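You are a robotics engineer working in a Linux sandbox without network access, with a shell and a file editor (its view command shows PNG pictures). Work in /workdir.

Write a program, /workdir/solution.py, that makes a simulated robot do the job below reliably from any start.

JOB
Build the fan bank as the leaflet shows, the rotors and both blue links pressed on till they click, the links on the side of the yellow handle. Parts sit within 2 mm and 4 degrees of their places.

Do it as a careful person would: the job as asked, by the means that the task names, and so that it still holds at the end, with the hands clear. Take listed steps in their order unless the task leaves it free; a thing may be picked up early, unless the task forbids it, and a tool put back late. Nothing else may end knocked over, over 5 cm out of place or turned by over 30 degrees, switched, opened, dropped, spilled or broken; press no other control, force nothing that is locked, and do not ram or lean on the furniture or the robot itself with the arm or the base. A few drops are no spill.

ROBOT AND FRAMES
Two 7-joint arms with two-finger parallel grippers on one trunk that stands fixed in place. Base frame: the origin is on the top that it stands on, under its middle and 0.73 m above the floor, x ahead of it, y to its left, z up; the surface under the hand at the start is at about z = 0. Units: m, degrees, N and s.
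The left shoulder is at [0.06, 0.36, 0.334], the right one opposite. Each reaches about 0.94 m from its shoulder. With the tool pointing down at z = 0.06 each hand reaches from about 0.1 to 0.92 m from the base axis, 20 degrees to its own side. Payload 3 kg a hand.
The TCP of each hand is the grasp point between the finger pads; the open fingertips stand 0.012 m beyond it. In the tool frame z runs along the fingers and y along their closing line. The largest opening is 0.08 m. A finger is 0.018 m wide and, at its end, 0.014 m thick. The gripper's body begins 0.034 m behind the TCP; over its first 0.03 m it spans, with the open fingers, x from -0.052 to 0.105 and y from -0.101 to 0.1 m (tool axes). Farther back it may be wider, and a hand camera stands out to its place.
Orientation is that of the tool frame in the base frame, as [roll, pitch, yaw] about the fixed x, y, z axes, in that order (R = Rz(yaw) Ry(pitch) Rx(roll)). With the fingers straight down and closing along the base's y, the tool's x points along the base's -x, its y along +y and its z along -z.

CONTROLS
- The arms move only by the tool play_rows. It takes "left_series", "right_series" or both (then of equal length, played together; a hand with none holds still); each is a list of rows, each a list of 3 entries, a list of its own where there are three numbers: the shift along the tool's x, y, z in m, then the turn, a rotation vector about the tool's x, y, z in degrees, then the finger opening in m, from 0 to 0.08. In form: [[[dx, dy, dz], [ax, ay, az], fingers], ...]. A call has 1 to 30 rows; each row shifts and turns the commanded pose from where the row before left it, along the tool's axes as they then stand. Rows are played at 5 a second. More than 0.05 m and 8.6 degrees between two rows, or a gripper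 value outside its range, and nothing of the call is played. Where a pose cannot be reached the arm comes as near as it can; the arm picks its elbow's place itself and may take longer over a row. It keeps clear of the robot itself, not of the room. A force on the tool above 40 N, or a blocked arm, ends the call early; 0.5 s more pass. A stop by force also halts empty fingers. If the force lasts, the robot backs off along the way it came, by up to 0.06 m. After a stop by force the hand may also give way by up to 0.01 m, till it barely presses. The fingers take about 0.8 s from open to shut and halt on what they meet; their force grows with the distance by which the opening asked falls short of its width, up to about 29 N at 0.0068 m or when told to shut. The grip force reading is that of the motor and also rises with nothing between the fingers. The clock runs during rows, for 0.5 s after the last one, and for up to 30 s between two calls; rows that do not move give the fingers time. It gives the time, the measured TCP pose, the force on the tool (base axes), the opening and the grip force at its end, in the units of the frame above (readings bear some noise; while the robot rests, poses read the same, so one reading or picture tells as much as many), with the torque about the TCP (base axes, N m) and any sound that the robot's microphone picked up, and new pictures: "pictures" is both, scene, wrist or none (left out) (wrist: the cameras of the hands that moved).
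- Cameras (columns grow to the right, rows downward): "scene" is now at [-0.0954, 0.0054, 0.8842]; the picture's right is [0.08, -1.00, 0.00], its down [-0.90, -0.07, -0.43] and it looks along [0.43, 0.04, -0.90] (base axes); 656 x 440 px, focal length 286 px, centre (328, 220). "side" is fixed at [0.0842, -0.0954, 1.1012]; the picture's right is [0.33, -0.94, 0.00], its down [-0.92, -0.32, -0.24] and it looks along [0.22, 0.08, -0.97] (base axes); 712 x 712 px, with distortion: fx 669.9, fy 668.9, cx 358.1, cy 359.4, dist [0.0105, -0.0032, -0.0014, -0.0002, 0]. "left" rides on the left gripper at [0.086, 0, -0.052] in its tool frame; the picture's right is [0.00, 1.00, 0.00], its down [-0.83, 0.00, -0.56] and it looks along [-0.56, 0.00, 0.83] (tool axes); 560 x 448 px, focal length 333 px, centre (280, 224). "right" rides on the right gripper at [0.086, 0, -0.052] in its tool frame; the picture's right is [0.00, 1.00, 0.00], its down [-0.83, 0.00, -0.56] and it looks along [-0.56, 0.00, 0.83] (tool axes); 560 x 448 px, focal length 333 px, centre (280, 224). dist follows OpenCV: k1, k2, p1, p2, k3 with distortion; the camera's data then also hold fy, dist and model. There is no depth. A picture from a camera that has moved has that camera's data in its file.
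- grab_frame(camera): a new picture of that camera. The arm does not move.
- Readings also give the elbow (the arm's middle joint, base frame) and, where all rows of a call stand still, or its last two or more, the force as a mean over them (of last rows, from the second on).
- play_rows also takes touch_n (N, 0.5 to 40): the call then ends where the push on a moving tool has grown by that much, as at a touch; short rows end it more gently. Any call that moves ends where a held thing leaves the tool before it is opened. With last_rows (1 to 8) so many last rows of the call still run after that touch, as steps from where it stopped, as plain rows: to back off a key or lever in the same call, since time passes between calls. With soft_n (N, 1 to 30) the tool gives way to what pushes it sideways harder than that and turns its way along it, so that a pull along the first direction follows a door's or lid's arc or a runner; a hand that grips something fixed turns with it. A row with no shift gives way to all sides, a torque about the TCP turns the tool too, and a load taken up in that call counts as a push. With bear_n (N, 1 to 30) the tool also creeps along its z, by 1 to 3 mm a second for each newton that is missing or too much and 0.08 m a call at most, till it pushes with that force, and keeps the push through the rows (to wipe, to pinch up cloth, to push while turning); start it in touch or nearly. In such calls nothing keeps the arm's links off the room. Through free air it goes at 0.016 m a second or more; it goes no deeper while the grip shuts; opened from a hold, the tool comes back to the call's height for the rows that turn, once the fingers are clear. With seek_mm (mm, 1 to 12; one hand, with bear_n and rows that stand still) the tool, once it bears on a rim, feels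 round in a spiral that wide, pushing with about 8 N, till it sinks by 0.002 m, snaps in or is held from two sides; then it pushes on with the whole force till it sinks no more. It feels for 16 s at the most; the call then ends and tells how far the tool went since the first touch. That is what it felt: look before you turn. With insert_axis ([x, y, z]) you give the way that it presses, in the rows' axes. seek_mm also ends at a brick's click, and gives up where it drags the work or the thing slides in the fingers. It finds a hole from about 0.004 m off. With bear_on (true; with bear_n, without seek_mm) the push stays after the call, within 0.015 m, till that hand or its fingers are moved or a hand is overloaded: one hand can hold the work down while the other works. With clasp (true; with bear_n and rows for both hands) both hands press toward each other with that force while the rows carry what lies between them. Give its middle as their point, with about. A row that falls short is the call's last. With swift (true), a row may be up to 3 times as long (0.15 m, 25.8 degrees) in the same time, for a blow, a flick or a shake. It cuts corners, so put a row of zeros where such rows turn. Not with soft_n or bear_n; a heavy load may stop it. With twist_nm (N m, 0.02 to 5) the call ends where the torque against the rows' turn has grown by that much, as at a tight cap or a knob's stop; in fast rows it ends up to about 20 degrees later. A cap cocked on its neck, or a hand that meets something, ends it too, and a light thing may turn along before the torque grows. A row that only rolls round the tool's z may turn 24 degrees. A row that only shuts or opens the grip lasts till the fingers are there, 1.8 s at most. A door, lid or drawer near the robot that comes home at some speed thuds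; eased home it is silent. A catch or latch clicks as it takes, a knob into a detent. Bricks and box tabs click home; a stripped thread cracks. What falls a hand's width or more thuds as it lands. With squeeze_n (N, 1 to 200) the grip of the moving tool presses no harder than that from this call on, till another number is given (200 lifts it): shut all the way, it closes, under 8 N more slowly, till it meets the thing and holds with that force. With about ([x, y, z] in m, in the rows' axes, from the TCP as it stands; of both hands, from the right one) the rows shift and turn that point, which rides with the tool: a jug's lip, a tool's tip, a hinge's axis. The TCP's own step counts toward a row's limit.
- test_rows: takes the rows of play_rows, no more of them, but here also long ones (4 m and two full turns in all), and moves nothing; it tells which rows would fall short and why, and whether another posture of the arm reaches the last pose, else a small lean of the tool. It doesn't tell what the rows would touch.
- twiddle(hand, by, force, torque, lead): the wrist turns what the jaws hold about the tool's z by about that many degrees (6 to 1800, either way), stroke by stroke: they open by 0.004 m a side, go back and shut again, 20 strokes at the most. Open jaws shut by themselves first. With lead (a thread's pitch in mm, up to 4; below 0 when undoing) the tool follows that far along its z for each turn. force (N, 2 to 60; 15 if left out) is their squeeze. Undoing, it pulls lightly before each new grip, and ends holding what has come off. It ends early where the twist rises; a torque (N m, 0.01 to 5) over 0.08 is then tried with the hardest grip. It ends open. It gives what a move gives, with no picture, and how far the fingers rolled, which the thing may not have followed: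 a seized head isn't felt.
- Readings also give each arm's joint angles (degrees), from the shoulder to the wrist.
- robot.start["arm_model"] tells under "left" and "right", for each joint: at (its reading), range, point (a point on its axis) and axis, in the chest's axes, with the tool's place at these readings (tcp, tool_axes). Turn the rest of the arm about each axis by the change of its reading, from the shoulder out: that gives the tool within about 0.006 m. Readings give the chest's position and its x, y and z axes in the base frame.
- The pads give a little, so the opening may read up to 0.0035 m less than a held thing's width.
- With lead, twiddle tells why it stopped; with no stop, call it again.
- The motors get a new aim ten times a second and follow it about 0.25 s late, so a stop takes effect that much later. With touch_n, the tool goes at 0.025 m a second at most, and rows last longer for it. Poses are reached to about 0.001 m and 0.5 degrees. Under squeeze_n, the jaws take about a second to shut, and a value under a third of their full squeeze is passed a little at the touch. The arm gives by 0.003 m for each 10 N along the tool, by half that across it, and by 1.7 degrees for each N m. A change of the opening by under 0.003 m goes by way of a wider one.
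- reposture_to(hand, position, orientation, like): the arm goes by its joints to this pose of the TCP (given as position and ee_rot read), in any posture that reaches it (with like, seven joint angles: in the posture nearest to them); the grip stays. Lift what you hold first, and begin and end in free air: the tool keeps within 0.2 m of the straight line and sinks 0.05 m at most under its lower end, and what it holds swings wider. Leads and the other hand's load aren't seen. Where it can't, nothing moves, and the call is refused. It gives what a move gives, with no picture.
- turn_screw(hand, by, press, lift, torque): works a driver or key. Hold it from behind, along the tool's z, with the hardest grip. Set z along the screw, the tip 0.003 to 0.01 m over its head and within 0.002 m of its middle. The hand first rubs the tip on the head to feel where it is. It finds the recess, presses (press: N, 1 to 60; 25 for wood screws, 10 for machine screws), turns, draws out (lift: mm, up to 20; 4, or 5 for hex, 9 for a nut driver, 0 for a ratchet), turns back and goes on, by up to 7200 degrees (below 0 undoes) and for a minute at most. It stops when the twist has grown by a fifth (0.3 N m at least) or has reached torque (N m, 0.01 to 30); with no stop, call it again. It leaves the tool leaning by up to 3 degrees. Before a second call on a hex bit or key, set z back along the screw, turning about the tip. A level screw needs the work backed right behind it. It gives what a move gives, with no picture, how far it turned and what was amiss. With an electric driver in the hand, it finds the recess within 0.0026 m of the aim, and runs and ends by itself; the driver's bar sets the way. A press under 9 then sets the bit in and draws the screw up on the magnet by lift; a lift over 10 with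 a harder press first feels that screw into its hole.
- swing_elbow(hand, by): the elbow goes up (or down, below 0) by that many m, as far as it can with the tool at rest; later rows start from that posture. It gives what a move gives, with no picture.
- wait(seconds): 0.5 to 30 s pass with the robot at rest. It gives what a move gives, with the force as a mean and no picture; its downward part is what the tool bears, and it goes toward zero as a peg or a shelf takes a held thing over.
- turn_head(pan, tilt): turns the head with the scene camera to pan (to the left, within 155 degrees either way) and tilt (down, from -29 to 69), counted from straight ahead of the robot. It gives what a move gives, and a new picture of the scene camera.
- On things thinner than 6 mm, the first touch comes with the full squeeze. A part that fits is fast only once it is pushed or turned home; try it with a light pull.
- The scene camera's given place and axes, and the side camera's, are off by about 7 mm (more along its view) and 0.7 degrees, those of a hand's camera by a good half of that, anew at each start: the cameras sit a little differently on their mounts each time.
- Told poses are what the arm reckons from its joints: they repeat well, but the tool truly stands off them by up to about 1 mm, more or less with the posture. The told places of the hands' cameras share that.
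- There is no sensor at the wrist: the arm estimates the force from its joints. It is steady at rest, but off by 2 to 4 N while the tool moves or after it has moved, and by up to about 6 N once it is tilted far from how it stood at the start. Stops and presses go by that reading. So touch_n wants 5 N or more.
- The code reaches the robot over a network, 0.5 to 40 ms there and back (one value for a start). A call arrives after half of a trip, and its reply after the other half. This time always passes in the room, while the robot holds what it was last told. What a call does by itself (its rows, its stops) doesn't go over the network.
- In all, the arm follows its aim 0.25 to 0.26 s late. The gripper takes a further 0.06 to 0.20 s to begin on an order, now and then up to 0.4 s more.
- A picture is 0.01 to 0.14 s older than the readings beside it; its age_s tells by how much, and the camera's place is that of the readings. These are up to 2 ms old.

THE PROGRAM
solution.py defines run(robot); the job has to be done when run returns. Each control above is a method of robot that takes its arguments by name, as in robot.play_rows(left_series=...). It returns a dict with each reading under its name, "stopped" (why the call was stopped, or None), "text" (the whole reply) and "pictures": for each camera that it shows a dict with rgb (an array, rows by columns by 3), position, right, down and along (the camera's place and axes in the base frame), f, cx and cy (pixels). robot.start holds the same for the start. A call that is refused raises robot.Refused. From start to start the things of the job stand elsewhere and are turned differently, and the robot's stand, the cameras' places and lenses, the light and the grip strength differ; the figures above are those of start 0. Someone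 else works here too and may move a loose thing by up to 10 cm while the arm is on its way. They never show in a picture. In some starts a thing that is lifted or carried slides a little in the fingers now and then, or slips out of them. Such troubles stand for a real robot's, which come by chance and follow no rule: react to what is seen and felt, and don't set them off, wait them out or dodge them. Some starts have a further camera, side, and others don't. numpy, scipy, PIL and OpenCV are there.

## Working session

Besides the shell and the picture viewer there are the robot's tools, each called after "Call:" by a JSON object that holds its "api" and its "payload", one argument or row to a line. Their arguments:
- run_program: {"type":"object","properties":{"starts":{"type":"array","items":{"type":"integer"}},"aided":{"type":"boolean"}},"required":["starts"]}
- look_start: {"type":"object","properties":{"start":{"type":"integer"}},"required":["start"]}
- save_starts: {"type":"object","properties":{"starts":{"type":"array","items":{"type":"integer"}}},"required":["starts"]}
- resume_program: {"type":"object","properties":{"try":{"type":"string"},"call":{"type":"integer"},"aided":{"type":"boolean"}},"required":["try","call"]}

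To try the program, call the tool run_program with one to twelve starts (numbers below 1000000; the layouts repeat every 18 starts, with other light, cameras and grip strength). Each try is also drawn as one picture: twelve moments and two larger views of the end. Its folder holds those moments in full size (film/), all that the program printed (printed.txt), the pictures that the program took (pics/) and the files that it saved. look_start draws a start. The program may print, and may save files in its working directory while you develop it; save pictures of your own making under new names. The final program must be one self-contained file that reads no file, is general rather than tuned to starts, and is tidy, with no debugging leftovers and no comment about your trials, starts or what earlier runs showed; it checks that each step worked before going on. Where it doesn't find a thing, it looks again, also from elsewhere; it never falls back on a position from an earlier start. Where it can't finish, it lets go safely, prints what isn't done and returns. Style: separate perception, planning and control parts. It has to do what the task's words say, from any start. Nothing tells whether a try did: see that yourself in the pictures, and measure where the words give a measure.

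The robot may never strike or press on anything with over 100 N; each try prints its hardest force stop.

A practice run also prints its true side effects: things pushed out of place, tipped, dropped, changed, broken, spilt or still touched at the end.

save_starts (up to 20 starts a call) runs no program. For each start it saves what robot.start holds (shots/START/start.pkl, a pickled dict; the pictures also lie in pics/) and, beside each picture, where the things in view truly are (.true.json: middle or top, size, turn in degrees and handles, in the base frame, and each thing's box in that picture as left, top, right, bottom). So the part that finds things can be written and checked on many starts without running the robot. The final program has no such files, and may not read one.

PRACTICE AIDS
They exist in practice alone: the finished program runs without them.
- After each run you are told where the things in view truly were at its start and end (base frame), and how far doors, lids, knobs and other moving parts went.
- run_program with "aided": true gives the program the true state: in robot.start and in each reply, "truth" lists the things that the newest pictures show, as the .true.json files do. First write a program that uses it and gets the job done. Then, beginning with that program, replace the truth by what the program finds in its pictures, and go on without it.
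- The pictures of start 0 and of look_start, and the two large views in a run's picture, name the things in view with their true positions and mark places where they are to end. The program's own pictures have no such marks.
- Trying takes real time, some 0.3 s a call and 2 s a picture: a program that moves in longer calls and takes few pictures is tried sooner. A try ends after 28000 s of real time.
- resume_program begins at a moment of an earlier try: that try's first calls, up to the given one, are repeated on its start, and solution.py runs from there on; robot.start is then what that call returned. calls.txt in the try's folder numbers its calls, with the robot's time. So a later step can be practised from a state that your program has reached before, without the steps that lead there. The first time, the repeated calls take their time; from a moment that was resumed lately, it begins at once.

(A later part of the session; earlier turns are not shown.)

```bash
cd /workdir && cat dev/p6_plan.py
```

```text
# ======================================================================================
# Planning: postures and routes that keep clear of things
# ======================================================================================

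HOVER_FLOOR = 0.074              # the lowest point of a hovering hand and its load
LOW_HOVER = 0.013                # a link is carried only so far over what is under it: it would bounce away if it fell
SAG = 0.008                      # by how much a hand may come lower on its way than it hovers
ARM_GAP = 0.018                  # the least distance from the room and from the robot itself
STAGE = 0.06                     # a load is carried in stages this long, which are too short to pick up speed
PARKED = np.radians([0, -48, 0, 118, 0, 110, 0])

MAST = [Box((0, 0), (0, 0), (0, 60), 55), Box((-80, 80), (-25, 25), (70, 115)),
        Box((0, 0), (0, 0), (0, 760), 25, Pose((-0.014, 0, 0.104), turn(Y, -11.6))),
        Box((-170, -110), (0, 0), (880, 900), 90)]
ARM_FOOT = [Box((-120, 30), (-55, 55), (-334, -334), 42), Box((-70, 0), (0, 0), (-334, -240), 72)]


CAMERA_PLACE = np.array([86, 0, -52]) * MM
CAMERA_SIGHT = unit([-0.56, 0, 0.83])


def finger_points(opening):
    """Points on the outside of both fingers, in the tool's frame."""
    half = opening / MM / 2
    rings = [((0, 7, 14), FINGER_REACH), ((0, 14), 7.5), ((0, 15), 3), ((0, 15), -1.5), ((0, 16), -6), ((10, 22), -20)]
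    return np.array([(x, side * (half + y), z) for side in (-1, 1) for ys, z in rings for y in ys
                     for x in (-FINGER_HALF, 0, FINGER_HALF)]) * MM


# Balls that cover the gripper's body, the box on its back and the camera: x, y, z and radius in mm.
HAND_BALLS = np.array([(0, y, z, 20) for y in range(-84, 85, 21) for z in (-53, -87)]
                      + [(x, y, z, 1) for x, z in ((-52, -45), (-52, -85), (96, -49), (112, -75))
                         for y in (-17, 0, 17)]
                      + [(92, 0, -70, 20), (55, 0, -85, 14), (-55, 0, -128, 18), (0, 0, -130, 54)]) * MM


class Relief:
    """The height of all that is on the table, with gentle slopes up to each thing."""

    def __init__(self, bench):
        self.frame = flattened(bench.board, 0).inv()
        boxes = bench.fixtures() + [box for part in bench.loose + bench.fitted_parts() for box in part.boxes()]
        points = self.frame([box.corners() for box in boxes])
        self.first, self.last, self.tops = points.min(1)[:, :2], points.max(1)[:, :2], points.max(1)[:, 2]

    def __call__(self, points):
        places = self.frame(points)[..., None, :2]
        aside = np.linalg.norm(places - np.clip(places, self.first, self.last), axis=-1)
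        return (self.tops - 0.4 * np.maximum(aside - 0.01, 0)).max(-1)


class Hand:
    """The balls that cover a hand with its fingers so far apart, and the points of the load that it holds.

    It hovers over everything on the bench or, given a relief, just over that.
    """

    def __init__(self, opening, load=np.zeros((0, 3)), relief=None):
        self.relief, fingers = relief, finger_points(opening)
        self.points = np.vstack([HAND_BALLS[:, :3], fingers, load])
        self.radii = np.r_[HAND_BALLS[:, 3], np.zeros(len(fingers) + len(load))]
        self.body, self.fingers = slice(len(HAND_BALLS)), slice(len(HAND_BALLS), len(HAND_BALLS) + len(fingers))

    def placed(self, p, R):
        """The hand's points for each of these positions and rotations of the tool."""
        return self.points @ R.transpose(0, 2, 1) + p[:, None]

    def lift(self, points):
        """How far over its hover height the hand is with its points at these places."""
        floor = self.relief(points) + LOW_HOVER if self.relief else HOVER_FLOOR
        return (points[..., 2] - self.radii - floor).min(-1)

    def hover(self, tool):
        """The tool raised till all of the hand and its load is at hover height or higher."""
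        return tool.raised(max(-self.lift(tool(self.points)), 0.0))


def hinge(value, enough):
    """0 where the value is enough, rising to 1 where it is 0."""
    return np.maximum(1 - value / enough, 0) ** 2


class Planner:
    """Plans for one arm while the other one is parked."""

    def __init__(self, chain, other):
        self.chain = chain
        self.shunned = []
        self.random = np.random.default_rng(0)
        self.foot = Obstacles([box.at(Pose(chain.point[1])) for box in ARM_FOOT])
        self.robot = MAST + [box.at(Pose(other.point[1])) for box in ARM_FOOT]
        self.other, self.room = other, None

    def set_room(self, things, q=PARKED):
        """Take note of the large things in the room and of the other arm's posture."""
        frames = self.other.frames(q[None])
        balls = [Box((0, 0), (0, 0), (0, 0), radius / MM + 12, Pose(p))
                 for p, radius in zip(self.other.balls_of(frames)[0], self.other.radii)]
        hand = Box((-40, 100), (-90, 90), (-95, 0), 15, self.other.pose(q))
        self.room = Obstacles(things + self.robot + balls + [hand])

    def arm_gaps(self, frames, hand):
        """How far the arm keeps from the room and itself, and its hand from the arm."""
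        chain = self.chain
        balls, link = chain.balls_of(frames), chain.link_of
        body = hand.placed(*chain.tool_of(frames))[:, ::2]

        def between(a, a_radii, b, b_radii):
            return (np.linalg.norm(a[:, :, None] - b[:, None], axis=-1) - a_radii[:, None] - b_radii).min((1, 2))

        wrist, trunk, arm, fore = link >= 5, link <= 2, link <= 4, (link >= 3) & (link <= 5)
        return np.min([(self.room.distance(balls) - chain.radii).min(1),
                       (balls[:, fore, 2] - chain.radii[fore]).min(1) - HOVER_FLOOR + SAG + ARM_GAP,
                       (self.foot.distance(balls[:, link >= 4]) - chain.radii[link >= 4]).min(1),
                       between(balls[:, wrist], chain.radii[wrist], balls[:, trunk], chain.radii[trunk]),
                       between(balls[:, link == 4], chain.radii[link == 4], balls[:, link == 0],
                               chain.radii[link == 0]),
                       between(body, hand.radii[::2], balls[:, arm], chain.radii[arm])], 0)

    def room_gaps(self, points, hand):
        return np.minimum(self.room.distance(points), self.foot.distance(points)) - hand.radii

    def travel_gaps(self, q, hand):
        """The least distance from anything in the postures q, counted so that ARM_GAP is just enough."""
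        frames = self.chain.frames(q)
        points = hand.placed(*self.chain.tool_of(frames))
        return np.min([self.arm_gaps(frames, hand), self.room_gaps(points, hand).min(1),
                       4 * (hand.lift(points) + SAG) + ARM_GAP, self.chain.margins(q).min(1) * 0.02], 0)

    def strain(self, q):
        """How awkward the postures are: near the ends of joints, twisted, or like one that has failed."""
        cost = 3 * hinge(self.chain.margins(q), np.array([20, 20, 20, 9, 20, 14, 30])).sum(1)
        cost += 0.25 * q[:, 2] ** 2 + 0.12 * q[:, 4] ** 2 + 0.05 * q[:, 0] ** 2 + 0.04 * q[:, 6] ** 2
        for failed in self.shunned:
            cost += 8 * hinge(np.linalg.norm(q - failed, axis=1), 0.7)
        return cost

    def stroke(self, low, hand, things, near):
        """The cost and the hover posture of the best straight way down to the tool pose low."""
        heights = np.linspace(0, hand.hover(low).p[2] - low.p[2], 7)
        points = low(hand.points) + np.r_[0, 3 * MM, heights[1::2], heights[-1]][:, None, None] * Z
        room = np.delete(self.room_gaps(points, hand), hand.fingers, -1).min()
        body = (things.distance(points[:, hand.body]) - hand.radii[hand.body]).min()
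        fingers = things.distance(points[:, hand.fingers]).min(1)
        if room < 6 * MM or body < 2 * MM or fingers[1:].min() < 0.3 * MM or fingers[0] < -1.5 * MM:
            return np.inf, None
        cost = 2 * hinge(room, 0.03) + hinge(body, 0.012) + 3 * hinge(fingers[1:].min(), 3.5 * MM)
        cost += 2 * (fingers[0] < 0.3 * MM)
        q = self.chain.postures(low, step=4.0)
        if len(q) == 0:
            return np.inf, None
        q = first = q[np.argsort(self.strain(q))[:48:2]]
        strain, margin, gap = np.zeros(len(q)), np.full(len(q), np.inf), np.full(len(q), np.inf)
        for step, height in enumerate(heights):
            q, frames, miss = self.chain.track(q, low.raised(height))
            strain = np.maximum(strain, self.strain(q))
            margin = np.minimum(margin, np.where(miss < MM, self.chain.margins(q).min(1), -1))
            if step % 3 == 0:
                gap = np.minimum(gap, self.arm_gaps(frames, hand))
        cost = cost + strain + 3 * hinge(gap - ARM_GAP, 0.04) + 0.8 * ((q - first) ** 2).sum(1)
        cost += 0.1 * np.linalg.norm(q - near, axis=1)
        cost[(margin < 1.5) | (gap < ARM_GAP)] = np.inf
        return cost.min(), q[cost.argmin()]

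    def perch(self, tool, hand, near):
        """The cost and the best posture for a tool pose in free air."""
        q = self.chain.postures(tool, step=4.0)
        if len(q) == 0:
            return np.inf, None
        q = q[np.argsort(self.strain(q))[:48:2]]
        gap = self.travel_gaps(q, hand)
        cost = self.strain(q) + 3 * hinge(gap - ARM_GAP, 0.04) + 0.1 * np.linalg.norm(q - near, axis=1)
        cost[gap < ARM_GAP] = np.inf
        return cost.min(), q[cost.argmin()]

    def outlook(self, point, distance, hand, near, yaws=ALL_ROUND, leans=(34, 17)):
        """The cost and the best posture for a look at the point from that distance; the first lean is preferred."""
        best = np.inf, None
        for yaw, lean in itertools.product(yaws, leans):
            R = tool_turn(yaw, lean)
            tool = Pose(point - R @ (CAMERA_PLACE + distance * CAMERA_SIGHT), R)
            cost, q = self.perch(hand.hover(tool), hand, near)
            best = min(best, (cost + abs(lean - leans[0]) / 50, q), key=lambda option: option[0])
        return best

    def hovering(self, q, hand, shift):
        """The posture that comes from q when the hand is shifted by so much and brought to its hover height."""
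        start = self.chain.pose(q)
        end = hand.hover(start.shifted(shift - HOVER_FLOOR * Z))
        for point in np.linspace(start.p, end.p, 6):
            q = self.chain.track(q[None], Pose(point, start.R))[0][0]
        return q

    def least_gap(self, start, goal, hand):
        return min(ARM_GAP, self.travel_gaps(np.array([start, goal]), hand).min() - 2 * MM)

    def beeline(self, start, goal, hand):
        """Postures from start to goal that keep the hand low and over the straight line between them, or None."""
        chain, need = self.chain, self.least_gap(start, goal, hand)

        def places(frames):
            p, R = chain.tool_of(frames)
            return np.c_[p[:, :2], hand.lift(hand.placed(p, R))]

        first, last = places(chain.frames(np.array([start, goal])))
        count = int(max(np.linalg.norm(last - first) / STAGE, np.degrees(np.abs(goal - start).max()) / 20)) + 1
        share = np.linspace(0, 1, count + 1)[:, None]
        for scatter in np.linspace(0, 0.8, 60):
            q = start + share * (goal - start) + np.sin(np.pi * share) * scatter * self.random.normal(size=7)
            aim = first + share * (last - first) + np.outer((share > 0) & (share < 1), 0.02 * scatter * Z)
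            for _ in range(5):
                frames = chain.frames(q)
                miss = aim - places(frames)
                step = apply(np.linalg.pinv(chain.jacobian(frames)[:, :3]), miss)
                q[1:-1] = np.clip(q + step, *(chain.range + np.radians([3, -3])).T)[1:-1]
            fine = np.linspace(q[:-1], q[1:], 8).reshape(-1, 7)
            shunned = any(np.linalg.norm(q[1:-1] - failed, axis=1).min(initial=1) < 0.2 for failed in self.shunned)
            smooth = np.abs(miss).max() < 0.01 and np.degrees(np.abs(np.diff(q, axis=0))).max() < 40
            if smooth and not shunned and self.travel_gaps(fine, hand).min() >= need:
                return list(q[1:])
        return None

    def route(self, start, goal, hand):
        """Postures that lead from start to goal by straight moves of the joints, or None."""
        need = self.least_gap(start, goal, hand)

        def worst(a, b):
            q = np.linspace(a, b, 3 + int(np.abs(b - a).max() / np.radians(2.5)))
            gaps = self.travel_gaps(q, hand)
            return q[gaps.argmin()] if gaps.min() < need else None

        def repair(a, b, depth, scatter):
            tight = worst(a, b)
            if tight is None or depth == 0:
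                return [b] if tight is None else None
            q = tight + self.random.normal(size=(120, 7)) * np.geomspace(0.04, scatter, 120)[:, None]
            gaps = self.travel_gaps(q, hand)
            via = q[np.argmin(np.linalg.norm(q - tight, axis=1) - 30 * np.minimum(gaps, ARM_GAP + 0.015))]
            before = repair(a, via, depth - 1, scatter)
            after = before and repair(via, b, depth - 1, scatter)
            return after and before + after

        for scatter in (0.3, 0.5, 0.8):
            way = repair(start, goal, 4, scatter)
            if way:
                return way
        before = repair(start, PARKED, 4, 0.5)
        after = before and repair(PARKED, goal, 4, 0.5)
        return after and before + after


# ======================================================================================
# Planning: how to take a part and where to bring it
# ======================================================================================

LEANS = (0, 10, -10, 20, -20, 28, -28)
PINCH_LEANS = (0, 12, -12, 18, -18, 28, -28, 42)
SKIM = 1.2                       # mm between the fingertips and what a flat part lies on
STAND_TILT = 13.0                # a link that is let go on a stand with this tilt settles upright
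SEAM_END = 70.0                  # mm from the carrier's middle line
SPOTS = [(x, y) for y in (-290, -340, 290, 340) for x in (20, -50, 90)]


class Grip:
    """A way to hold a part: the tool's pose in the part's frame, the width there and the opening to come with.

    least is the narrowest reading that still means a hold.
    """

    def __init__(self, tool, width, opening, bias, least=None):
        self.tool, self.width, self.opening, self.bias = tool, width, opening, bias
        self.least = least or width - 3.5 * MM


class Goal:
    """A pose to bring a part to, given in a frame that can be measured anew.

    place is "seat", "stand", "spot" or, for a part that is only dragged, "aside". The last entry metres of the way
    down are guided. via is the shift in that frame to a place by which the part should come.
    """

    def __init__(self, place, frame, local, entry, index=None, via=np.zeros(3)):
        self.place, self.frame, self.local, self.entry = place, frame, local, entry
        self.index, self.via, self.bias = index, via, 0.0

    @property
    def pose(self):
        return self.frame @ self.local


class Move:
    """A planned move of a part: by which arm, with what grip, from what hover posture and to which goals."""

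    def __init__(self, cost=np.inf, arm=None, grip=None, posture=None, goals=()):
        self.cost, self.arm, self.grip, self.posture, self.goals = cost, arm, grip, posture, goals

    def __bool__(self):
        return self.arm is not None


def lean_bias(lean):
    return (lean / 25) ** 2


def upright_grips(kind):
    """Grips from above. A link may also be taken higher up or with less room, to get by its neighbours.

    The filter's plate is best kept away from under the camera, from which it would hide the carrier.
    """
    x, y, floor = kind.grip
    lifts, narrowings = ((0, 3, 5.5), (0, 5)) if kind is LINK else ((0,), (0,))
    return [Grip(grip_at(x, y, floor + lift, yaw, lean), kind.width, kind.opening - narrowing * MM,
                 lean_bias(lean) + 0.15 * lift + 0.1 * narrowing + 1.5 * (kind is FILTER and yaw != 0))
            for yaw, lean, lift, narrowing in itertools.product(kind.grip_yaws, LEANS, lifts, narrowings)]


def slanted_grips():
    """Grips on the ends of a lying link, slanted toward its pins so far that the hand can stand it up."""
    lying = Pose(R=turn(X, 90))
    return [Grip(lying.inv() @ grip_at(0, -back, SKIM - 4.5, yaw, lean), LINK.width, LINK.opening - narrowing * MM,
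                 bias + 0.1 * narrowing)
            for back, yaw, lean, bias in ((11.6, 270, 45, 0.0), (11.0, 90, -32, 0.5)) for narrowing in (0, 5)]


def pinches(bench, part):
    """Grips from above on a link in any attitude, each as deep as the things around let the fingertips go.

    The fingers close along the link's own axes or, to fit into a gap, askew.
    """
    things, pose = bench.small_things(part, part.pose.p).around(part.pose.p, 0.05), part.pose
    points, body = pose(LINK.points()), pose(LINK.boxes[0].lattice(2.5))
    top = body[:, 2].max()
    floors = np.arange(max(points[:, 2].min() + SKIM * MM, top - 14 * MM), top + 20 * MM, MM)
    lines = [heading(axis) for axis in pose.R.T if abs(axis[2]) < 0.7]
    lines += [yaw for yaw in bench.board.yaw + np.arange(0, 180, 30)
              if np.abs(wrap(yaw - np.array(lines), 180)).min() > 4]
    grips = []
    for line, side, lean, room in itertools.product(lines, (90, 270), PINCH_LEANS, (11, 6)):
        frame = level(body.mean(0) * [1, 1, 0], line)
        span = frame.inv()(points)[:, 0]
        width, square = np.ptp(span), np.abs(frame.R[:, 0] @ pose.R).max()
        fingers, options = finger_points(width + room * MM), []
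        for aside in range(-10, 11, 2):
            tool = frame @ grip_at((span.min() + span.max()) / 2 / MM, aside, 0, side, lean)
            gaps = things.distance(tool(fingers) + floors[:, None, None] * Z).min(1)
            clear = np.minimum.accumulate(gaps[::-1])[::-1] > 1.0 * MM
            tool = tool.raised(floors[clear.argmax()])
            x, _, z = tool.inv()(body).T / MM
            held = np.mean((np.abs(x) < FINGER_HALF) & (z < FINGER_REACH - 0.5))
            if clear.any() and held > 0.12:
                bias = 4 * hinge(held, 0.9) + 12 * (1 - square) + lean_bias(lean) + 0.1 * (11 - room) + abs(aside) / 30
                options.append(Grip(pose.inv() @ tool, width, width + room * MM, bias, 7 * MM))
        grips += sorted(options, key=lambda grip: grip.bias)[:2]
    return grips


def troubles_with(part, failed):
    return sum(np.linalg.norm((pose.p - part.pose.p)[:2]) < 0.02 for pose in failed)


def urgency(bench, part, tool, failed):
    """Sorts the parts of one kind: first what lies on the carrier or a stand, last what has given trouble."""
    point = part.pose.p
    places = [box.at(bench.carrier) for box in CARRIER] + [STAND.at(bench.board @ stand) for stand in STANDS]
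    begun = Obstacles(places).distance(point * [1, 1, 0] + BOARD_TOP * MM * Z) < 0.005
    return 0.3 * troubles_with(part, failed) - begun + np.linalg.norm(point - tool.p)


def is_started(bench, part):
    """Whether a part stands in an open seat, so far down that it may have clicked."""
    seats = [bench.seat(part.kind, index) for index in bench.open_seats(part.kind)]
    return any(part.shift_to(seat.raised(lift)) < 3 * MM for seat in seats
               for lift in np.linspace(0, 0.4 * part.kind.entry, 4))


def seat_goals(bench, part):
    """The next open seat, or the one that the part is on already, with each turn that fits.

    A link comes along the seam between two housings, so that it would not land in a fan if it fell.
    """
    kind = part.kind
    index = min(bench.open_seats(kind), key=lambda k: part.pose.gap_to(bench.seat(kind, k))[0] > 0.03)
    via = (kind is LINK) * (np.sign(bench.carrier.inv()(part.pose.p)[0]) * SEAM_END + HOLE) * MM * X
    return [Goal("seat", bench.carrier, kind.seats[index] @ level((0, 0, 0), yaw), kind.entry, index, via)
            for yaw in kind.turns]


def stand_goals(bench, part):
    tilted = Pose(4.5 * MM * np.sin(np.radians(STAND_TILT)) * Z, turn(X, STAND_TILT))
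    stands = [bench.board @ stand for stand in STANDS]
    return [Goal("stand", stand, level((0, 0, 0), yaw) @ tilted, LINK.entry) for stand in stands for yaw in (0, 180)
            if all(other is part or other.pose.gap_to(stand)[0] > 0.025 for other in bench.loose)]


def spot_goals(bench, part, attitude):
    """Free spots on the board on which the part could lie in this attitude, turned in any way."""
    height = -(part.kind.points() @ attitude[2]).min()
    goals = [Goal("spot", bench.board, Pose((x * MM, y * MM, height), turn(Z, yaw) @ attitude), 0.0)
             for (x, y), yaw in itertools.product(SPOTS, range(0, 360, 45))]
    return [goal for goal in goals if bench.is_free(part, goal.pose)]


def choose_goal(planner, bench, part, grip, goals, near, bound=np.inf, known=None):
    """The cost, the goal and its hover posture that are best for a part in this grip, if under the bound."""
    hand = Hand(grip.opening, grip.tool.inv()(part.kind.points()))
    best, known = (bound, None, None), {} if known is None else known
    for goal in goals:
        if goal.bias < best[0]:
            low = goal.pose @ grip.tool
            key = (grip.opening, *(low.p.round(4) + 0.0), *(low.R.round(2).flatten() + 0.0))
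            if key not in known:
                known[key] = planner.stroke(low, hand, bench.small_things(part, goal.pose.p), near)
            cost, q = known[key]
            if goal.bias + cost < best[0]:
                best = goal.bias + cost, goal, q
    return best


def way_in(planner, goal, q, hand, start):
    """The hover postures by which a load comes from the point start to a goal that is reached from posture q."""
    last, via = planner.hovering(q, hand, 0), planner.hovering(q, hand, goal.frame.R @ goal.via)
    useful = 0 < np.linalg.norm(goal.via) < np.linalg.norm(goal.pose.p - start)
    return [via, last] if useful and planner.travel_gaps(via[None], hand)[0] > ARM_GAP else [last]


def choose_move(arms, bench, part, grips, goals, failed=()):
    """The best move of a part. arms maps each arm to its bias; failed lists tool poses that did not work."""
    things, best = bench.small_things(part, part.pose.p), Move()
    known = {arm: {} for arm in arms}
    for grip, arm in sorted(itertools.product(grips, arms), key=lambda pair: pair[0].bias + arms[pair[1]]):
        low = part.pose @ grip.tool
        cost = grip.bias + arms[arm] + 1.5 * sum(np.all(np.less(low.gap_to(tool), (3 * MM, 8))) for tool in failed)
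        if cost + 0.4 < best.cost:
            taking, q = arm.planner.stroke(low, Hand(grip.opening), things, arm.joints)
            if cost + taking + 0.2 < best.cost:
                putting, goal, _ = choose_goal(arm.planner, bench, part, grip, goals, q,
                                               best.cost - cost - taking, known[arm])
                if goal:
                    best = Move(cost + taking + putting, arm, grip, q, goals)
    return best


def standing_move(arms, bench, part, failed):
    """Stand a lying link up in a stand or, where that is awkward, first lay it on a better spot."""
    if part.pose.R[2, 1] < 0:
        part.pose = part.pose @ level((0, 0, 0), 180)
    stands = stand_goals(bench, part)
    direct = choose_move(arms, bench, part, slanted_grips(), stands, failed)
    if direct.cost < 4.0:
        return direct
    others, spots = copy.copy(bench), spot_goals(bench, part, turn(X, 90))[:32]
    others.loose = [other for other in bench.loose if other is not part]
    for goal in spots:
        goal.bias = 1.0 + choose_move(arms, others, Part(LINK, goal.pose), slanted_grips()[:1], stands).cost
    spots = sorted(spots, key=lambda goal: goal.bias)[:4]
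    detour = choose_move(arms, bench, part, pinches(bench, part), spots, failed)
    return min(direct, detour, key=lambda move: move.cost)


def clearing_move(arms, bench, part, failed):
    """Bring a link out onto a free spot. One that is on its end or its head is best let go there tipped over."""
    R = part.pose.R
    spots = spot_goals(bench, part, R)[:16]
    if abs(R[2, 0]) > 0.9 or R[2, 2] < -0.9:
        for goal in spots:
            goal.bias = 6.0
        spots = spot_goals(bench, part, turn(X, 45) @ turn(Z, -heading(R[:, int(abs(R[2, 0]) > 0.9)])) @ R)[:16] + spots
    return choose_move(arms, bench, part, pinches(bench, part), spots, failed)


def dragging_move(arms, bench, part, failed):
    """Draw a link that the fingers cannot get around to where there is more room, with the shut fingers on top."""
    body, room = part.pose(LINK.boxes[0].lattice(2.5)), next(iter(arms)).planner.room
    top = body[body[:, 2] > body[:, 2].max() - 2 * MM].mean(0) / MM
    things = bench.small_things(part, part.pose.p).boxes
    walls = Obstacles([box for box in things if box.corners()[:, 2].max() > top[2] * MM - 4 * MM])

    def room_after(shift):
        gaps = walls.distance(body + np.linspace(0, shift, 9)[:, None]).min(1)
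        return 20 * np.minimum(gaps, 0).sum() + min(gaps[-1], 0.02) + min(room.distance(part.pose.p + shift), 0.15) / 2

    shift = max(np.vstack([circle(length, 0, n=16) for length in (10, 15, 25, 40)]), key=room_after)
    grips = [Grip(part.pose.inv() @ grip_at(*top, yaw, lean), 0.0, 0.0, lean_bias(lean))
             for yaw in range(0, 360, 15) for lean in PINCH_LEANS]
    return choose_move(arms, bench, part, grips, [Goal("aside", part.pose.shifted(shift), Pose(), 0.0)], failed)


def plan_move(arms, bench, part, failed=()):
    """The part's next move: to its seat or, for a link that does not stand upright, a step toward that."""
    move = Move()
    if part.kind is not LINK or part.pose.tilt < 30:
        move = choose_move(arms, bench, part, upright_grips(part.kind), seat_goals(bench, part), failed)
    elif abs(part.pose.R[2, 1]) > 0.95:
        move = standing_move(arms, bench, part, failed)
    if part.kind is LINK and not is_started(bench, part):
        troubles = troubles_with(part, failed)
        if not move or troubles > 1:
            move = clearing_move(arms, bench, part, failed) or move
        if move.cost > 9 or troubles % 4 == 3:
            move = dragging_move(arms, bench, part, failed) or move
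    return move
```

```bash
cd /workdir && cat dev/p7_control.py dev/dbg.py dev/stress2.py
```

```text
# ======================================================================================
# Control: the arms
# ======================================================================================

TOUCH = 7.0                      # N; the lightest push that the arm's own estimate tells from free motion
GIVE = 0.3 * MM                  # by how much the arm gives for each newton
FIRM = 200.0                     # N; asks for all the squeeze that the fingers have


class Trouble(Exception):
    """A step did not work; the bench has to be looked at afresh, at the given place or else under the hand."""

    def __init__(self, what, place=None):
        super().__init__(what)
        self.place = place


class Rig:
    """The robot's controls, with its latest readings."""

    def __init__(self, robot):
        self.robot, self.readings = robot, dict(robot.start)
        self.clicks = 0

    def call(self, control, **arguments):
        try:
            reply = getattr(self.robot, control)(**arguments)
        except self.robot.Refused as refusal:
            return {"stopped": f"refused: {refusal}", "text": ""}
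        self.readings.update(reply)
        self.clicks += any(line.startswith("heard") and ("snap" in line or "click" in line)
                           for line in reply["text"].splitlines())
        return reply

    def picture(self, camera):
        return self.call("grab_frame", camera=camera)["pictures"][camera]


class Arm:
    """One arm: its moves, its fingers and its camera."""

    def __init__(self, rig, side):
        self.rig, self.side = rig, side
        chest = Pose(rig.readings["chest position"], np.array(rig.readings["chest axes"]).T)
        self.chain = Chain(rig.readings["arm_model"][side], chest)
        self.planner = None
        self.opening = min(self.width, 0.08)
        self.mount = None            # the camera's pose in the tool's frame
        self.load = None             # the part in the fingers, with its pose in the tool's frame
        self.relief = None           # what the load is to be carried just over, if it is not carried high

    def reading(self, name):
        return self.rig.readings[f"{self.side}_{name}"]

    @property
    def pose(self):
        R = Rotation.from_euler("xyz", self.reading("ee_rot"), degrees=True).as_matrix()
        return Pose(self.reading("position"), R)

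    @property
    def height(self):
        return self.reading("position")[2]

    @property
    def joints(self):
        return np.radians(self.reading("joint angles"))

    @property
    def width(self):
        return self.reading("width")

    @property
    def hand(self):
        if self.load is None:
            return Hand(self.opening)
        return Hand(self.width, self.load.pose(self.load.kind.points()), self.relief)

    def look(self):
        picture = self.rig.picture(self.side)
        self.mount = self.mount or self.pose.inv() @ told_camera(picture)
        return View(picture, self.pose @ self.mount, finger_blockers(self.pose, self.width))

    def play(self, rows, **options):
        """Play the rows; tells whether they ran to their end."""
        reply = self.rig.call("play_rows", **{f"{self.side}_series": rows}, **options)
        self.check_load()
        return not reply["stopped"] and "out of reach" not in reply["text"]

    def check_load(self):
        if self.load and self.width < 4 * MM:
            name, self.load = self.load.kind.name, None
            raise Trouble(f"the {name} slipped out of the fingers")

    def rest(self, rows=1, **options):
        return self.play([[[0, 0, 0], [0, 0, 0], self.opening]] * rows, **options)

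    def set_fingers(self, opening):
        if opening != self.opening:
            self.opening = opening
            self.rest(2, squeeze_n=FIRM)

    def grasp(self, part, grip):
        """Shut the fingers on a part, which centres it; tells whether what they meet is as wide as it should be."""
        self.opening = 0.0
        if not self.rest(2, squeeze_n=part.kind.squeeze):
            self.glide(self.pose.raised(1.0 * MM))
            self.rest(2)
        if grip.least < self.width < grip.width + 1.5 * MM:
            hold = self.pose.inv() @ part.pose
            self.load = Part(part.kind, hold.shifted(-hold(grip.tool.p)[1] * Y))
        return self.load is not None

    def tighten(self):
        if self.load.kind.squeeze < FIRM:
            self.rest(2, squeeze_n=FIRM)

    def let_go(self, opening):
        self.load = None
        self.set_fingers(opening)

    def glide(self, target, stride=0.015, **options):
        """Move the tool along a straight line; tells whether it got there."""
        R, step = self.pose.R, self.pose.step_to(target)
        distance, angle = self.pose.gap_to(target)
        count = int(np.clip(np.ceil(max(distance / stride, angle / 5)), 1, 30))
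        twist, rows = R.T @ step[3:] / count, []
        for _ in range(count):
            rows.append([(R.T @ step[:3] / count).tolist(), np.degrees(twist).tolist(), self.opening])
            R = R @ Rotation.from_rotvec(twist).as_matrix()
        return self.play(rows, **options)

    def settle(self, target):
        """Bring the tool to a nearby pose in free air, correcting till the readings agree."""
        for _ in range(3):
            distance, angle = self.pose.gap_to(target)
            if (distance < 0.4 * MM and angle < 0.25) or not self.glide(target):
                break
        if self.pose.gap_to(target)[0] > 2 * MM:
            self.planner.shunned.append(self.joints)
            raise Trouble(f"the {self.side} hand was held up")

    def sink(self, height, force=TOUCH, stride=2.5 * MM):
        """Feel straight down to that height; tells how far over it the tool has come to rest.

        The force estimate also jumps in free air, so a touch counts only where a second push gets no farther.
        """
        for _ in range(4):
            before = self.height
            if self.glide(self.pose.raised(height - before), stride, touch_n=force) or before - self.height < MM:
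                break
        return self.height - height

    def rise(self):
        """Lift the hand straight up to its hover height."""
        high = self.hand.hover(self.pose)
        if high.p[2] - self.height > 3 * MM:
            self.glide(high, stride=0.01)

    def travel(self, goal):
        """Go through free air to the posture goal; with a load in short stages, and low and straight if possible."""
        self.rise()
        way = self.load and self.planner.beeline(self.joints, goal, self.hand)
        way = way or self.planner.route(self.joints, goal, self.hand)
        if way is None:
            self.planner.shunned.append(goal)
            raise Trouble(f"the {self.side} arm has no free way")
        for end in way:
            start = self.joints
            places, _ = self.chain.tool_of(self.chain.frames(np.linspace(start, end, 12)))
            length = np.linalg.norm(np.diff(places, axis=0), axis=1).sum()
            count = int(max(np.degrees(np.abs(end - start).max()) / 50, length / STAGE if self.load else 0) + 0.99)
            for q in np.linspace(start, end, count + 1)[1:]:
                self.swing(q)
        self.rest()

    def swing(self, q):
        tool = self.chain.pose(q)
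        reply = self.rig.call("reposture_to", hand=self.side, position=tool.p.tolist(), like=np.degrees(q).tolist(),
                              orientation=Rotation.from_matrix(tool.R).as_euler("xyz", degrees=True).tolist())
        if reply["stopped"]:
            self.rest(3)
            self.planner.shunned.append(q)
            raise Trouble(f"the {self.side} arm did not get through: {reply['stopped']}")
        self.check_load()
import pickle,time
np.set_printoptions(precision=2,suppress=True,linewidth=200)
def ps(p): return 'None' if p is None else '%s %s'%((p.p*1000).round(1),Rotation.from_matrix(p.R).as_euler('xyz',degrees=True).round(1))
class D: n=0; job=None; share=0; calls=0
LOG=open('log.txt','w'); _print=print
def log(*a): _print('[%d %.0fs]'%(D.calls,D.job.rig.readings['clock'] if D.job else 0),*a,file=LOG,flush=True)
def print(*a): _print('[%d]'%D.calls,*a); _print(*a,file=LOG,flush=True)
def hook(owner,name,after=None,before=None):
    g=globals(); f=g[name] if owner is None else getattr(owner,name)
    def w(*a,**k):
        if before: before(*a,**k)
        r=f(*a,**k)
        if after: after(r,*a,**k)
        return r
    if owner is None: g[name]=w
    else: setattr(owner,name,w)
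def _call(r,rig,control,**k):
    D.calls+=1
    t=[l for l in r['text'].splitlines() if l.startswith(('heard','stopped','refused')) or 'out of reach' in l]
    if r.get('stopped') and not t: t=[r['stopped']]
    t=[l for l in t if 'as much as was asked' not in l]
    if t: log('   !',control,' | '.join(t)[:230])
    if 'truth' in r and r['truth']: D.truth=r['truth']
hook(Rig,'call',_call)
def pp(p): return None if p is None else (p.p,p.R)
def _look(v,arm):
    D.n+=1; b=D.job.bench
    pickle.dump(dict(rgb=v.rgb,position=v.camera.p,right=v.camera.R[:,0],down=v.camera.R[:,1],along=v.camera.R[:,2],f=v.focal[0],cx=v.centre[0]+.5,cy=v.centre[1]+.5,
        tool=pp(arm.pose),w=arm.width,mount=pp(arm.mount),side=arm.side,load=arm.load and (KINDS.index(arm.load.kind),pp(arm.load.pose)),q=arm.joints,
        board=pp(b.board),carrier=pp(b.carrier),leaf=pp(b.leaflet_on_board),loose=[(KINDS.index(p.kind),pp(p.pose)) for p in b.loose],fitted=[(KINDS.index(k),i) for k,i in b.fitted],
        truth=arm.rig.readings.get('truth')),open('v%03d.pkl'%D.n,'wb'))
hook(Arm,'look',_look)
hook(Job,'__init__',lambda r,j,robot: setattr(D,'job',j))
def _fit(r,*a,**k): D.share=r.share
hook(None,'fit_model',_fit); hook(None,'best_fit',_fit); hook(None,'refine',_fit)
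def near_truth(kind,pose):
    T=[t for t in D.job.rig.readings.get('truth') or [] if kind.name.split()[-1] in t['name']]
    if not T or pose is None: return ''
    t=min(T,key=lambda t:np.linalg.norm(pose.p-t['centre'])); return '  TRUE %s y%s t%s'%(np.array(t['centre'])*1000,t.get('yaw'),t.get('tilt'))
def dp(a,b): return 'None' if b is None else 'd%s %s'%((a.step_to(b)[:3]*1000).round(1),np.degrees(a.step_to(b)[3:]).round(1))
hook(None,'measure',lambda r,v,p,b,*a: log('  v%d measure'%D.n,p.kind.name,ps(r),dp(p.pose,r),'%.2f'%D.share,near_truth(p.kind,r)))
hook(None,'follow',lambda r,v,p,b: log('  v%d follow'%D.n,p.kind.name,ps(r),dp(p.pose,r),'%.2f'%D.share,near_truth(p.kind,r)))
hook(None,'confirm',lambda r,v,p,b: log('  v%d confirm'%D.n,p.kind.name,ps(r),dp(p.pose,r),'%.2f'%D.share,near_truth(p.kind,r)))
hook(None,'locate_link',lambda r,v,b,n: log('  v%d LOCATE'%D.n,ps(r),'%.2f'%D.share,near_truth(LINK,r)))
hook(Planner,'route',lambda r,p,a,b,h: h.relief and log('   ROUTE instead of beeline',r and len(r)))
hook(Job,'drag',lambda r,j,p,g,goal: log('    DRAGGED to',ps(p.pose),'aim',ps(goal.pose)))
hook(None,'measure_hold',lambda r,v,t,l: log('  v%d hold'%D.n,dp(l.pose,r),'%.2f'%Fit(v,LOOKS[l.kind].held,t@(r or l.pose)@LOOKS[l.kind].pivot,NEAR_SLACK).share))
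hook(None,'measure_carrier',lambda r,v,b,g,d: log('  v%d carrier'%D.n,dp(g,r),'%.2f'%D.share))
hook(None,'find_carrier',lambda r,v,b,g: log('  v%d FIND carrier'%D.n,dp(g,r),'%.2f'%D.share))
hook(None,'measure_stand',lambda r,v,g,d: log('  v%d stand'%D.n,dp(g,r),'%.2f'%D.share))
hook(None,'calibrate',lambda r,s,c: log('calib',len(s),'mount',ps(r[0]),'carrier',ps(r[1])))
hook(None,'take_stock',lambda r,v,b,k: log('v%d stock'%D.n,' '.join('%s(%d,%d,%d/t%d)'%(p.kind.name.split()[-1][0].upper(),*(p.pose.p*1000),p.pose.tilt) for p in b.loose)))
def _plan(m,arms,b,part,failed=()):
    if m.arm: t=part.pose@m.grip.tool; log('PLAN',part.kind.name,ps(part.pose),m.arm.side,'cost %.1f lean %d open %d'%(m.cost,np.degrees(np.arcsin(t.R[2,0])),m.grip.opening*1000),m.goals[0].place,np.degrees(m.posture).round().astype(int))
hook(None,'plan_move',_plan)
hook(Arm,'sink',lambda r,a,h,force=7,stride=0: log('    sink to %.1f F%d left %.1f'%(h*1000,force,r*1000),'F',np.array(a.reading('wrist_force'))))
hook(Arm,'grasp',lambda r,a,p,w: log('    grasp',r,'%.1f'%(a.width*1000),a.reading('grip_force')))
hook(Job,'press',lambda r,j,low,k: log('    pressed',k.name,'left %.1f'%((j.arm.height-low.p[2])*1000),dp(low,j.arm.pose)))
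hook(None,'is_seated',lambda r,v,b,k,i,c: log('  SEATED' if r else '  NOT SEATED',k.name,i))

T0=time.time()
hook(Job,'finish',lambda r,j: log('REAL %.0fs cpu %.0fs'%(time.time()-T0,time.process_time())))

_work=Job.work
def _w(j):
    try: return _work(j)
    except Exception:
        import traceback; log(traceback.format_exc()); raise
Job.work=_w
MOST_MOVES,MOST_TROUBLES=200,80
class S: left=10; rng=None; streak=0; at=None; place=None
def _drop(job,what):
    arm=job.arm; S.left-=1; S.at=None
    log('DROP',what,'carrier',ps(job.bench.carrier.inv()@arm.pose@arm.load.pose))
    arm.let_go(arm.width+0.008)
    raise Trouble('dropped on purpose')
_carry=Job.carry
def carry(job,goals,grip):
    arm=job.arm; S.streak=0; S.at=None
    S.rng=S.rng or np.random.default_rng(int(abs(job.bench.carrier.p[:2].sum())*1e9))
    S.place=goals[0].place
    if arm.load.kind is LINK and S.left>5*(len(job.bench.open_seats(LINK))-1) and S.rng.random()<{'seat':0.9,'stand':0.3,'spot':0.2}[S.place]:
        S.at=S.rng.uniform(1,8.5) if S.place=='seat' else S.rng.uniform(0,5)
    goal=_carry(job,goals,grip)
    if S.at is not None: _drop(job,S.place+' hover')
    return goal
Job.carry=carry
_swing=Arm.swing
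def swing(arm,q):
    if S.at is not None and arm.load:
        if S.at<1:
            _swing(arm,arm.joints+max(S.at,0.1)*(q-arm.joints)); _drop(D.job,S.place)
        S.at-=1
    _swing(arm,q)
Arm.swing=swing
_recover=Job.recover
def recover(job,place):
    S.streak+=1; S.at=None
    if S.streak>8: raise Unfinished('stuck')
    _recover(job,place)
    log('   TRUTH',[(t['name'].split()[-1],((np.array(t['centre'])-job.bench.carrier.p)*1000).round().astype(int).tolist(),t.get('tilt')) for t in job.rig.readings.get('truth') or [] if t['name'].split()[-1]==next((k for k in KINDS if job.bench.open_seats(k)),LINK).name.split()[-1]])
Job.recover=recover
SEARCH_POINTS=SEARCH_POINTS[:10]
```

```bash
cd /workdir && ls runs | tail -30 && for d in runs/022_*; do echo == $d; grep -n -E "DROP|PLAN link|pressed link|SEATED link|snap" $d/log.txt | tail -60; done
```

```text
019_start308
019_start309
019_start310
019_start311
020_start400
020_start401
020_start402
020_start403
020_start404
020_start405
020_start406
020_start407
020_start408
020_start409
020_start410
020_start411
021_start500
021_start501
021_start502
021_start503
021_start504
021_start505
021_start506
021_start507
021_start508
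021_start509
021_start510
021_start511
022_start600
022_start601
== runs/022_start600
86:[231 269s]    ! play_rows heard: snap
104:[273 317s]    ! play_rows heard: snap
122:[313 357s]    ! play_rows heard: snap
129:[321 365s] PLAN link [ 211.1 -167.2   18.5] [90.  -0.  73.2] left cost 5.1 lean -12 open 37 spot [  4  66  71 117 -61  63 -90]
140:[369 429s] PLAN link [ 380.  -403.5   18.5] [  90.    -0.  -179.9] left cost 1.0 lean 45 open 37 stand [60 58 13 77 60  9 96]
147:[384 444s] DROP stand carrier [ 104.9 -276.3   15.6] [ 69.9  15.2 147. ]
152:[392 453s] PLAN link [ 407.  -390.7   18.5] [ 90.    0.  142.2] left cost 1.2 lean 45 open 37 stand [45 68 24 59 29 47 85]
161:[413 472s] DROP stand hover carrier [ 163.9 -244.1   23.5] [13.8  0.8 89.4]
166:[424 486s] PLAN link [ 463.5 -359.6   22. ] [-0.  -0.  89.5] right cost 1.8 lean 19 open 37 seat [  3  13  -3 141   1  46   0]
175:[454 520s] DROP seat hover carrier [-41.  -47.9  47.8] [ 0.6  0.9 90.7]
181:[469 540s] PLAN link [ 258.8 -160.9   48.3] [-0.2 -5.  90.8] left cost 0.5 lean 9 open 37 seat [ 62  27   6 119   7  43  63]
187:[484 558s]    ! play_rows heard: snap
191:[487 564s]    ! play_rows heard: snap
193:[487 564s]     pressed link left 1.2 d[1.2 0.2 1.2] [2.2 0.4 2.3]
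196:[490 566s]   SEATED link 0
199:[500 578s] PLAN link [ 344.7 -535.2    4.5] [90.   0.  -0.1] right cost 3.5 lean 12 open 37 spot [-42   1   8 162  23  26  35]
211:[535 621s] PLAN link [ 378.9 -404.    18.5] [ 90.    0.  134.3] left cost 1.4 lean 45 open 37 stand [55 71  9 48 43 59 79]
218:[559 648s] DROP stand carrier [ 148.8 -250.2   20.4] [25.2  5.2 98.2]
223:[567 657s] PLAN link [ 452.6 -364.7   26.5] [90. -0. 75.] right cost 3.1 lean 11 open 37 spot [  1   9  -2 148   6  34   9]
235:[607 708s] PLAN link [ 379.  -404.6   18.5] [ 90.    0.  134.5] left cost 1.4 lean 45 open 37 stand [55 71  8 48 44 59 79]
249:[651 756s] PLAN link [ 465.8 -360.    22. ] [  0.    0.  -89.5] right cost 0.8 lean 0 open 37 seat [  1   8  -1 155   0  17  -1]
256:[676 784s] DROP seat carrier [102.6 -53.   31.1] [ -2.3  -1.3 -89.1]
262:[687 796s] PLAN link [ 412.7 -169.5   18.5] [90. -0. 91.] right cost 4.6 lean 12 open 31 spot [  5   8  24 156  35  13  84]
274:[725 848s] PLAN link [ 378.9 -405.    18.5] [ 90.    0.  134.9] left cost 1.4 lean 44 open 37 stand [56 71  8 49 44 59 79]
288:[769 899s] PLAN link [ 464.8 -359.4   22. ] [ 0.  -0.  90.8] right cost 0.9 lean 10 open 37 seat [  1  10  -1 148   0  32  -1]
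295:[798 931s] DROP seat carrier [17.4 47.4 48.4] [ 0.1 -0.  89.7]
300:[806 939s] PLAN link [317.9 -67.8  54. ] [-0.   0.  89.9] right cost 0.4 lean 9 open 37 seat [ 36   7  11 153  13  27  35]
309:[825 956s] DROP seat hover carrier [-41.   46.9  47.8] [-0.8 -0.1 89.4]
315:[836 969s] PLAN link [258.8 -68.   47. ] [-0.  0. 90.] right cost 0.5 lean 9 open 37 seat [ 48   3   7 160  19  24  37]
321:[851 990s]    ! play_rows heard: snap
323:[852 991s]     pressed link left -0.6 d[ 1.4  0.1 -0.6] [-0.1  0.  -0.3]
326:[855 993s]   SEATED link 1
348:[858 996s]   SEATED link 0
351:[858 996s]   SEATED link 1
== runs/022_start601
91:[252 302s]    ! play_rows heard: snap
109:[287 340s]    ! play_rows heard: snap
127:[332 389s]    ! play_rows heard: snap
134:[340 398s] PLAN link [ 413.7 -156.6   18.5] [  90.    -0.  -117.2] left cost 3.2 lean 0 open 37 spot [ 53  33   3 111  -3  36  31]
141:[361 433s] DROP spot carrier [ 101.5 -266.6   13.2] [  88.5   -1.1 -170.2]
146:[370 444s] PLAN link [ 396.2 -233.4   18.5] [  90.    -0.  -171.5] left cost 1.6 lean 45 open 37 stand [ 60  37   3 106 117  14  47]
160:[415 493s] PLAN link [ 464.7 -209.2   22. ] [ -0.    0.  -90.4] left cost 0.6 lean 0 open 37 seat [53 44  1 91 -1 45 55]
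169:[441 520s] DROP seat hover carrier [-43.  -46.9  47.9] [  0.1   0.1 -90.8]
175:[452 534s] PLAN link [258.9 -11.   49.8] [  2.9   3.9 -84.6] left cost 0.5 lean -2 open 37 seat [ 61  10   1 150 -11  23  77]
184:[474 558s] DROP seat hover carrier [-41.3 -47.   47.7] [  0.1  -1.2 -89.7]
190:[485 571s] PLAN link [258.6 -11.6  47. ] [-0.   0.  82.8] left cost 0.5 lean 9 open 37 seat [ 45  11  15 148  11  28  43]
196:[502 592s]    ! play_rows heard: snap
198:[503 594s]     pressed link left -1.4 d[ 0.1 -0.8 -1.4] [ 0.1  0.2 -6.1]
201:[506 596s]   SEATED link 0
203:[511 602s] PLAN link [ 475.7 -280.4   18.5] [ 90.    0.  150.3] left cost 2.4 lean 0 open 37 spot [ 54  56   5  68  -5  56 -61]
215:[550 646s] PLAN link [ 378.4 -305.4   18.5] [ 90.    0.  134.2] left cost 0.8 lean 45 open 37 stand [36 54 26 85 36 45 70]
223:[570 667s] DROP stand carrier [ 115.1 -288.1   21.2] [27.7  6.2 95.6]
228:[578 676s] PLAN link [ 430.2 -251.7   18.5] [90. -0. 86.] right cost 3.6 lean 45 open 37 stand [ 10  25   1 125  11  75   8]
235:[600 703s] DROP stand carrier [ 152.9 -224.3   22. ] [ 44.4 -23.5  80.4]
241:[612 718s] PLAN link [ 449.9 -184.9   18.5] [90.  -0.  40.7] right cost 3.8 lean 0 open 39 spot [ 22  11   0 150   0  19  83]
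253:[648 767s] PLAN link [ 377.9 -255.1   18.5] [90.  -0.  89.1] left cost 1.2 lean 44 open 37 stand [45 68 14 50 21 92 48]
267:[689 817s] PLAN link [ 464.3 -209.8   22. ] [ -0.   -0.  -89.3] left cost 0.7 lean 0 open 37 seat [55 44 -1 90  1 45 55]
274:[715 846s] DROP seat carrier [ 9.1 46.6 48.6] [  0.1   0.  -89.5]
280:[726 860s] PLAN link [310.   82.2  47. ] [  0.   -0.  -89.9] left cost 0.4 lean 0 open 37 seat [ 42   4   6 161  -2  15  49]
289:[745 881s] DROP seat hover carrier [-40.7  47.3  47.9] [ -0.2   0.4 -89.9]
295:[756 896s] PLAN link [258.8  83.1  49.1] [  2.6   4.3 -90.1] left cost 0.5 lean 7 open 37 seat [ 47   1   7 161   8  26  47]
301:[773 918s]    ! play_rows heard: snap
303:[774 919s]     pressed link left 0.2 d[-1.3 -0.9  0.2] [ 2.7 -2.5  2.1]
306:[777 921s]   SEATED link 1
328:[780 925s]   NOT SEATED link 0
331:[780 925s]   SEATED link 1
335:[783 930s]   SEATED link 0
```

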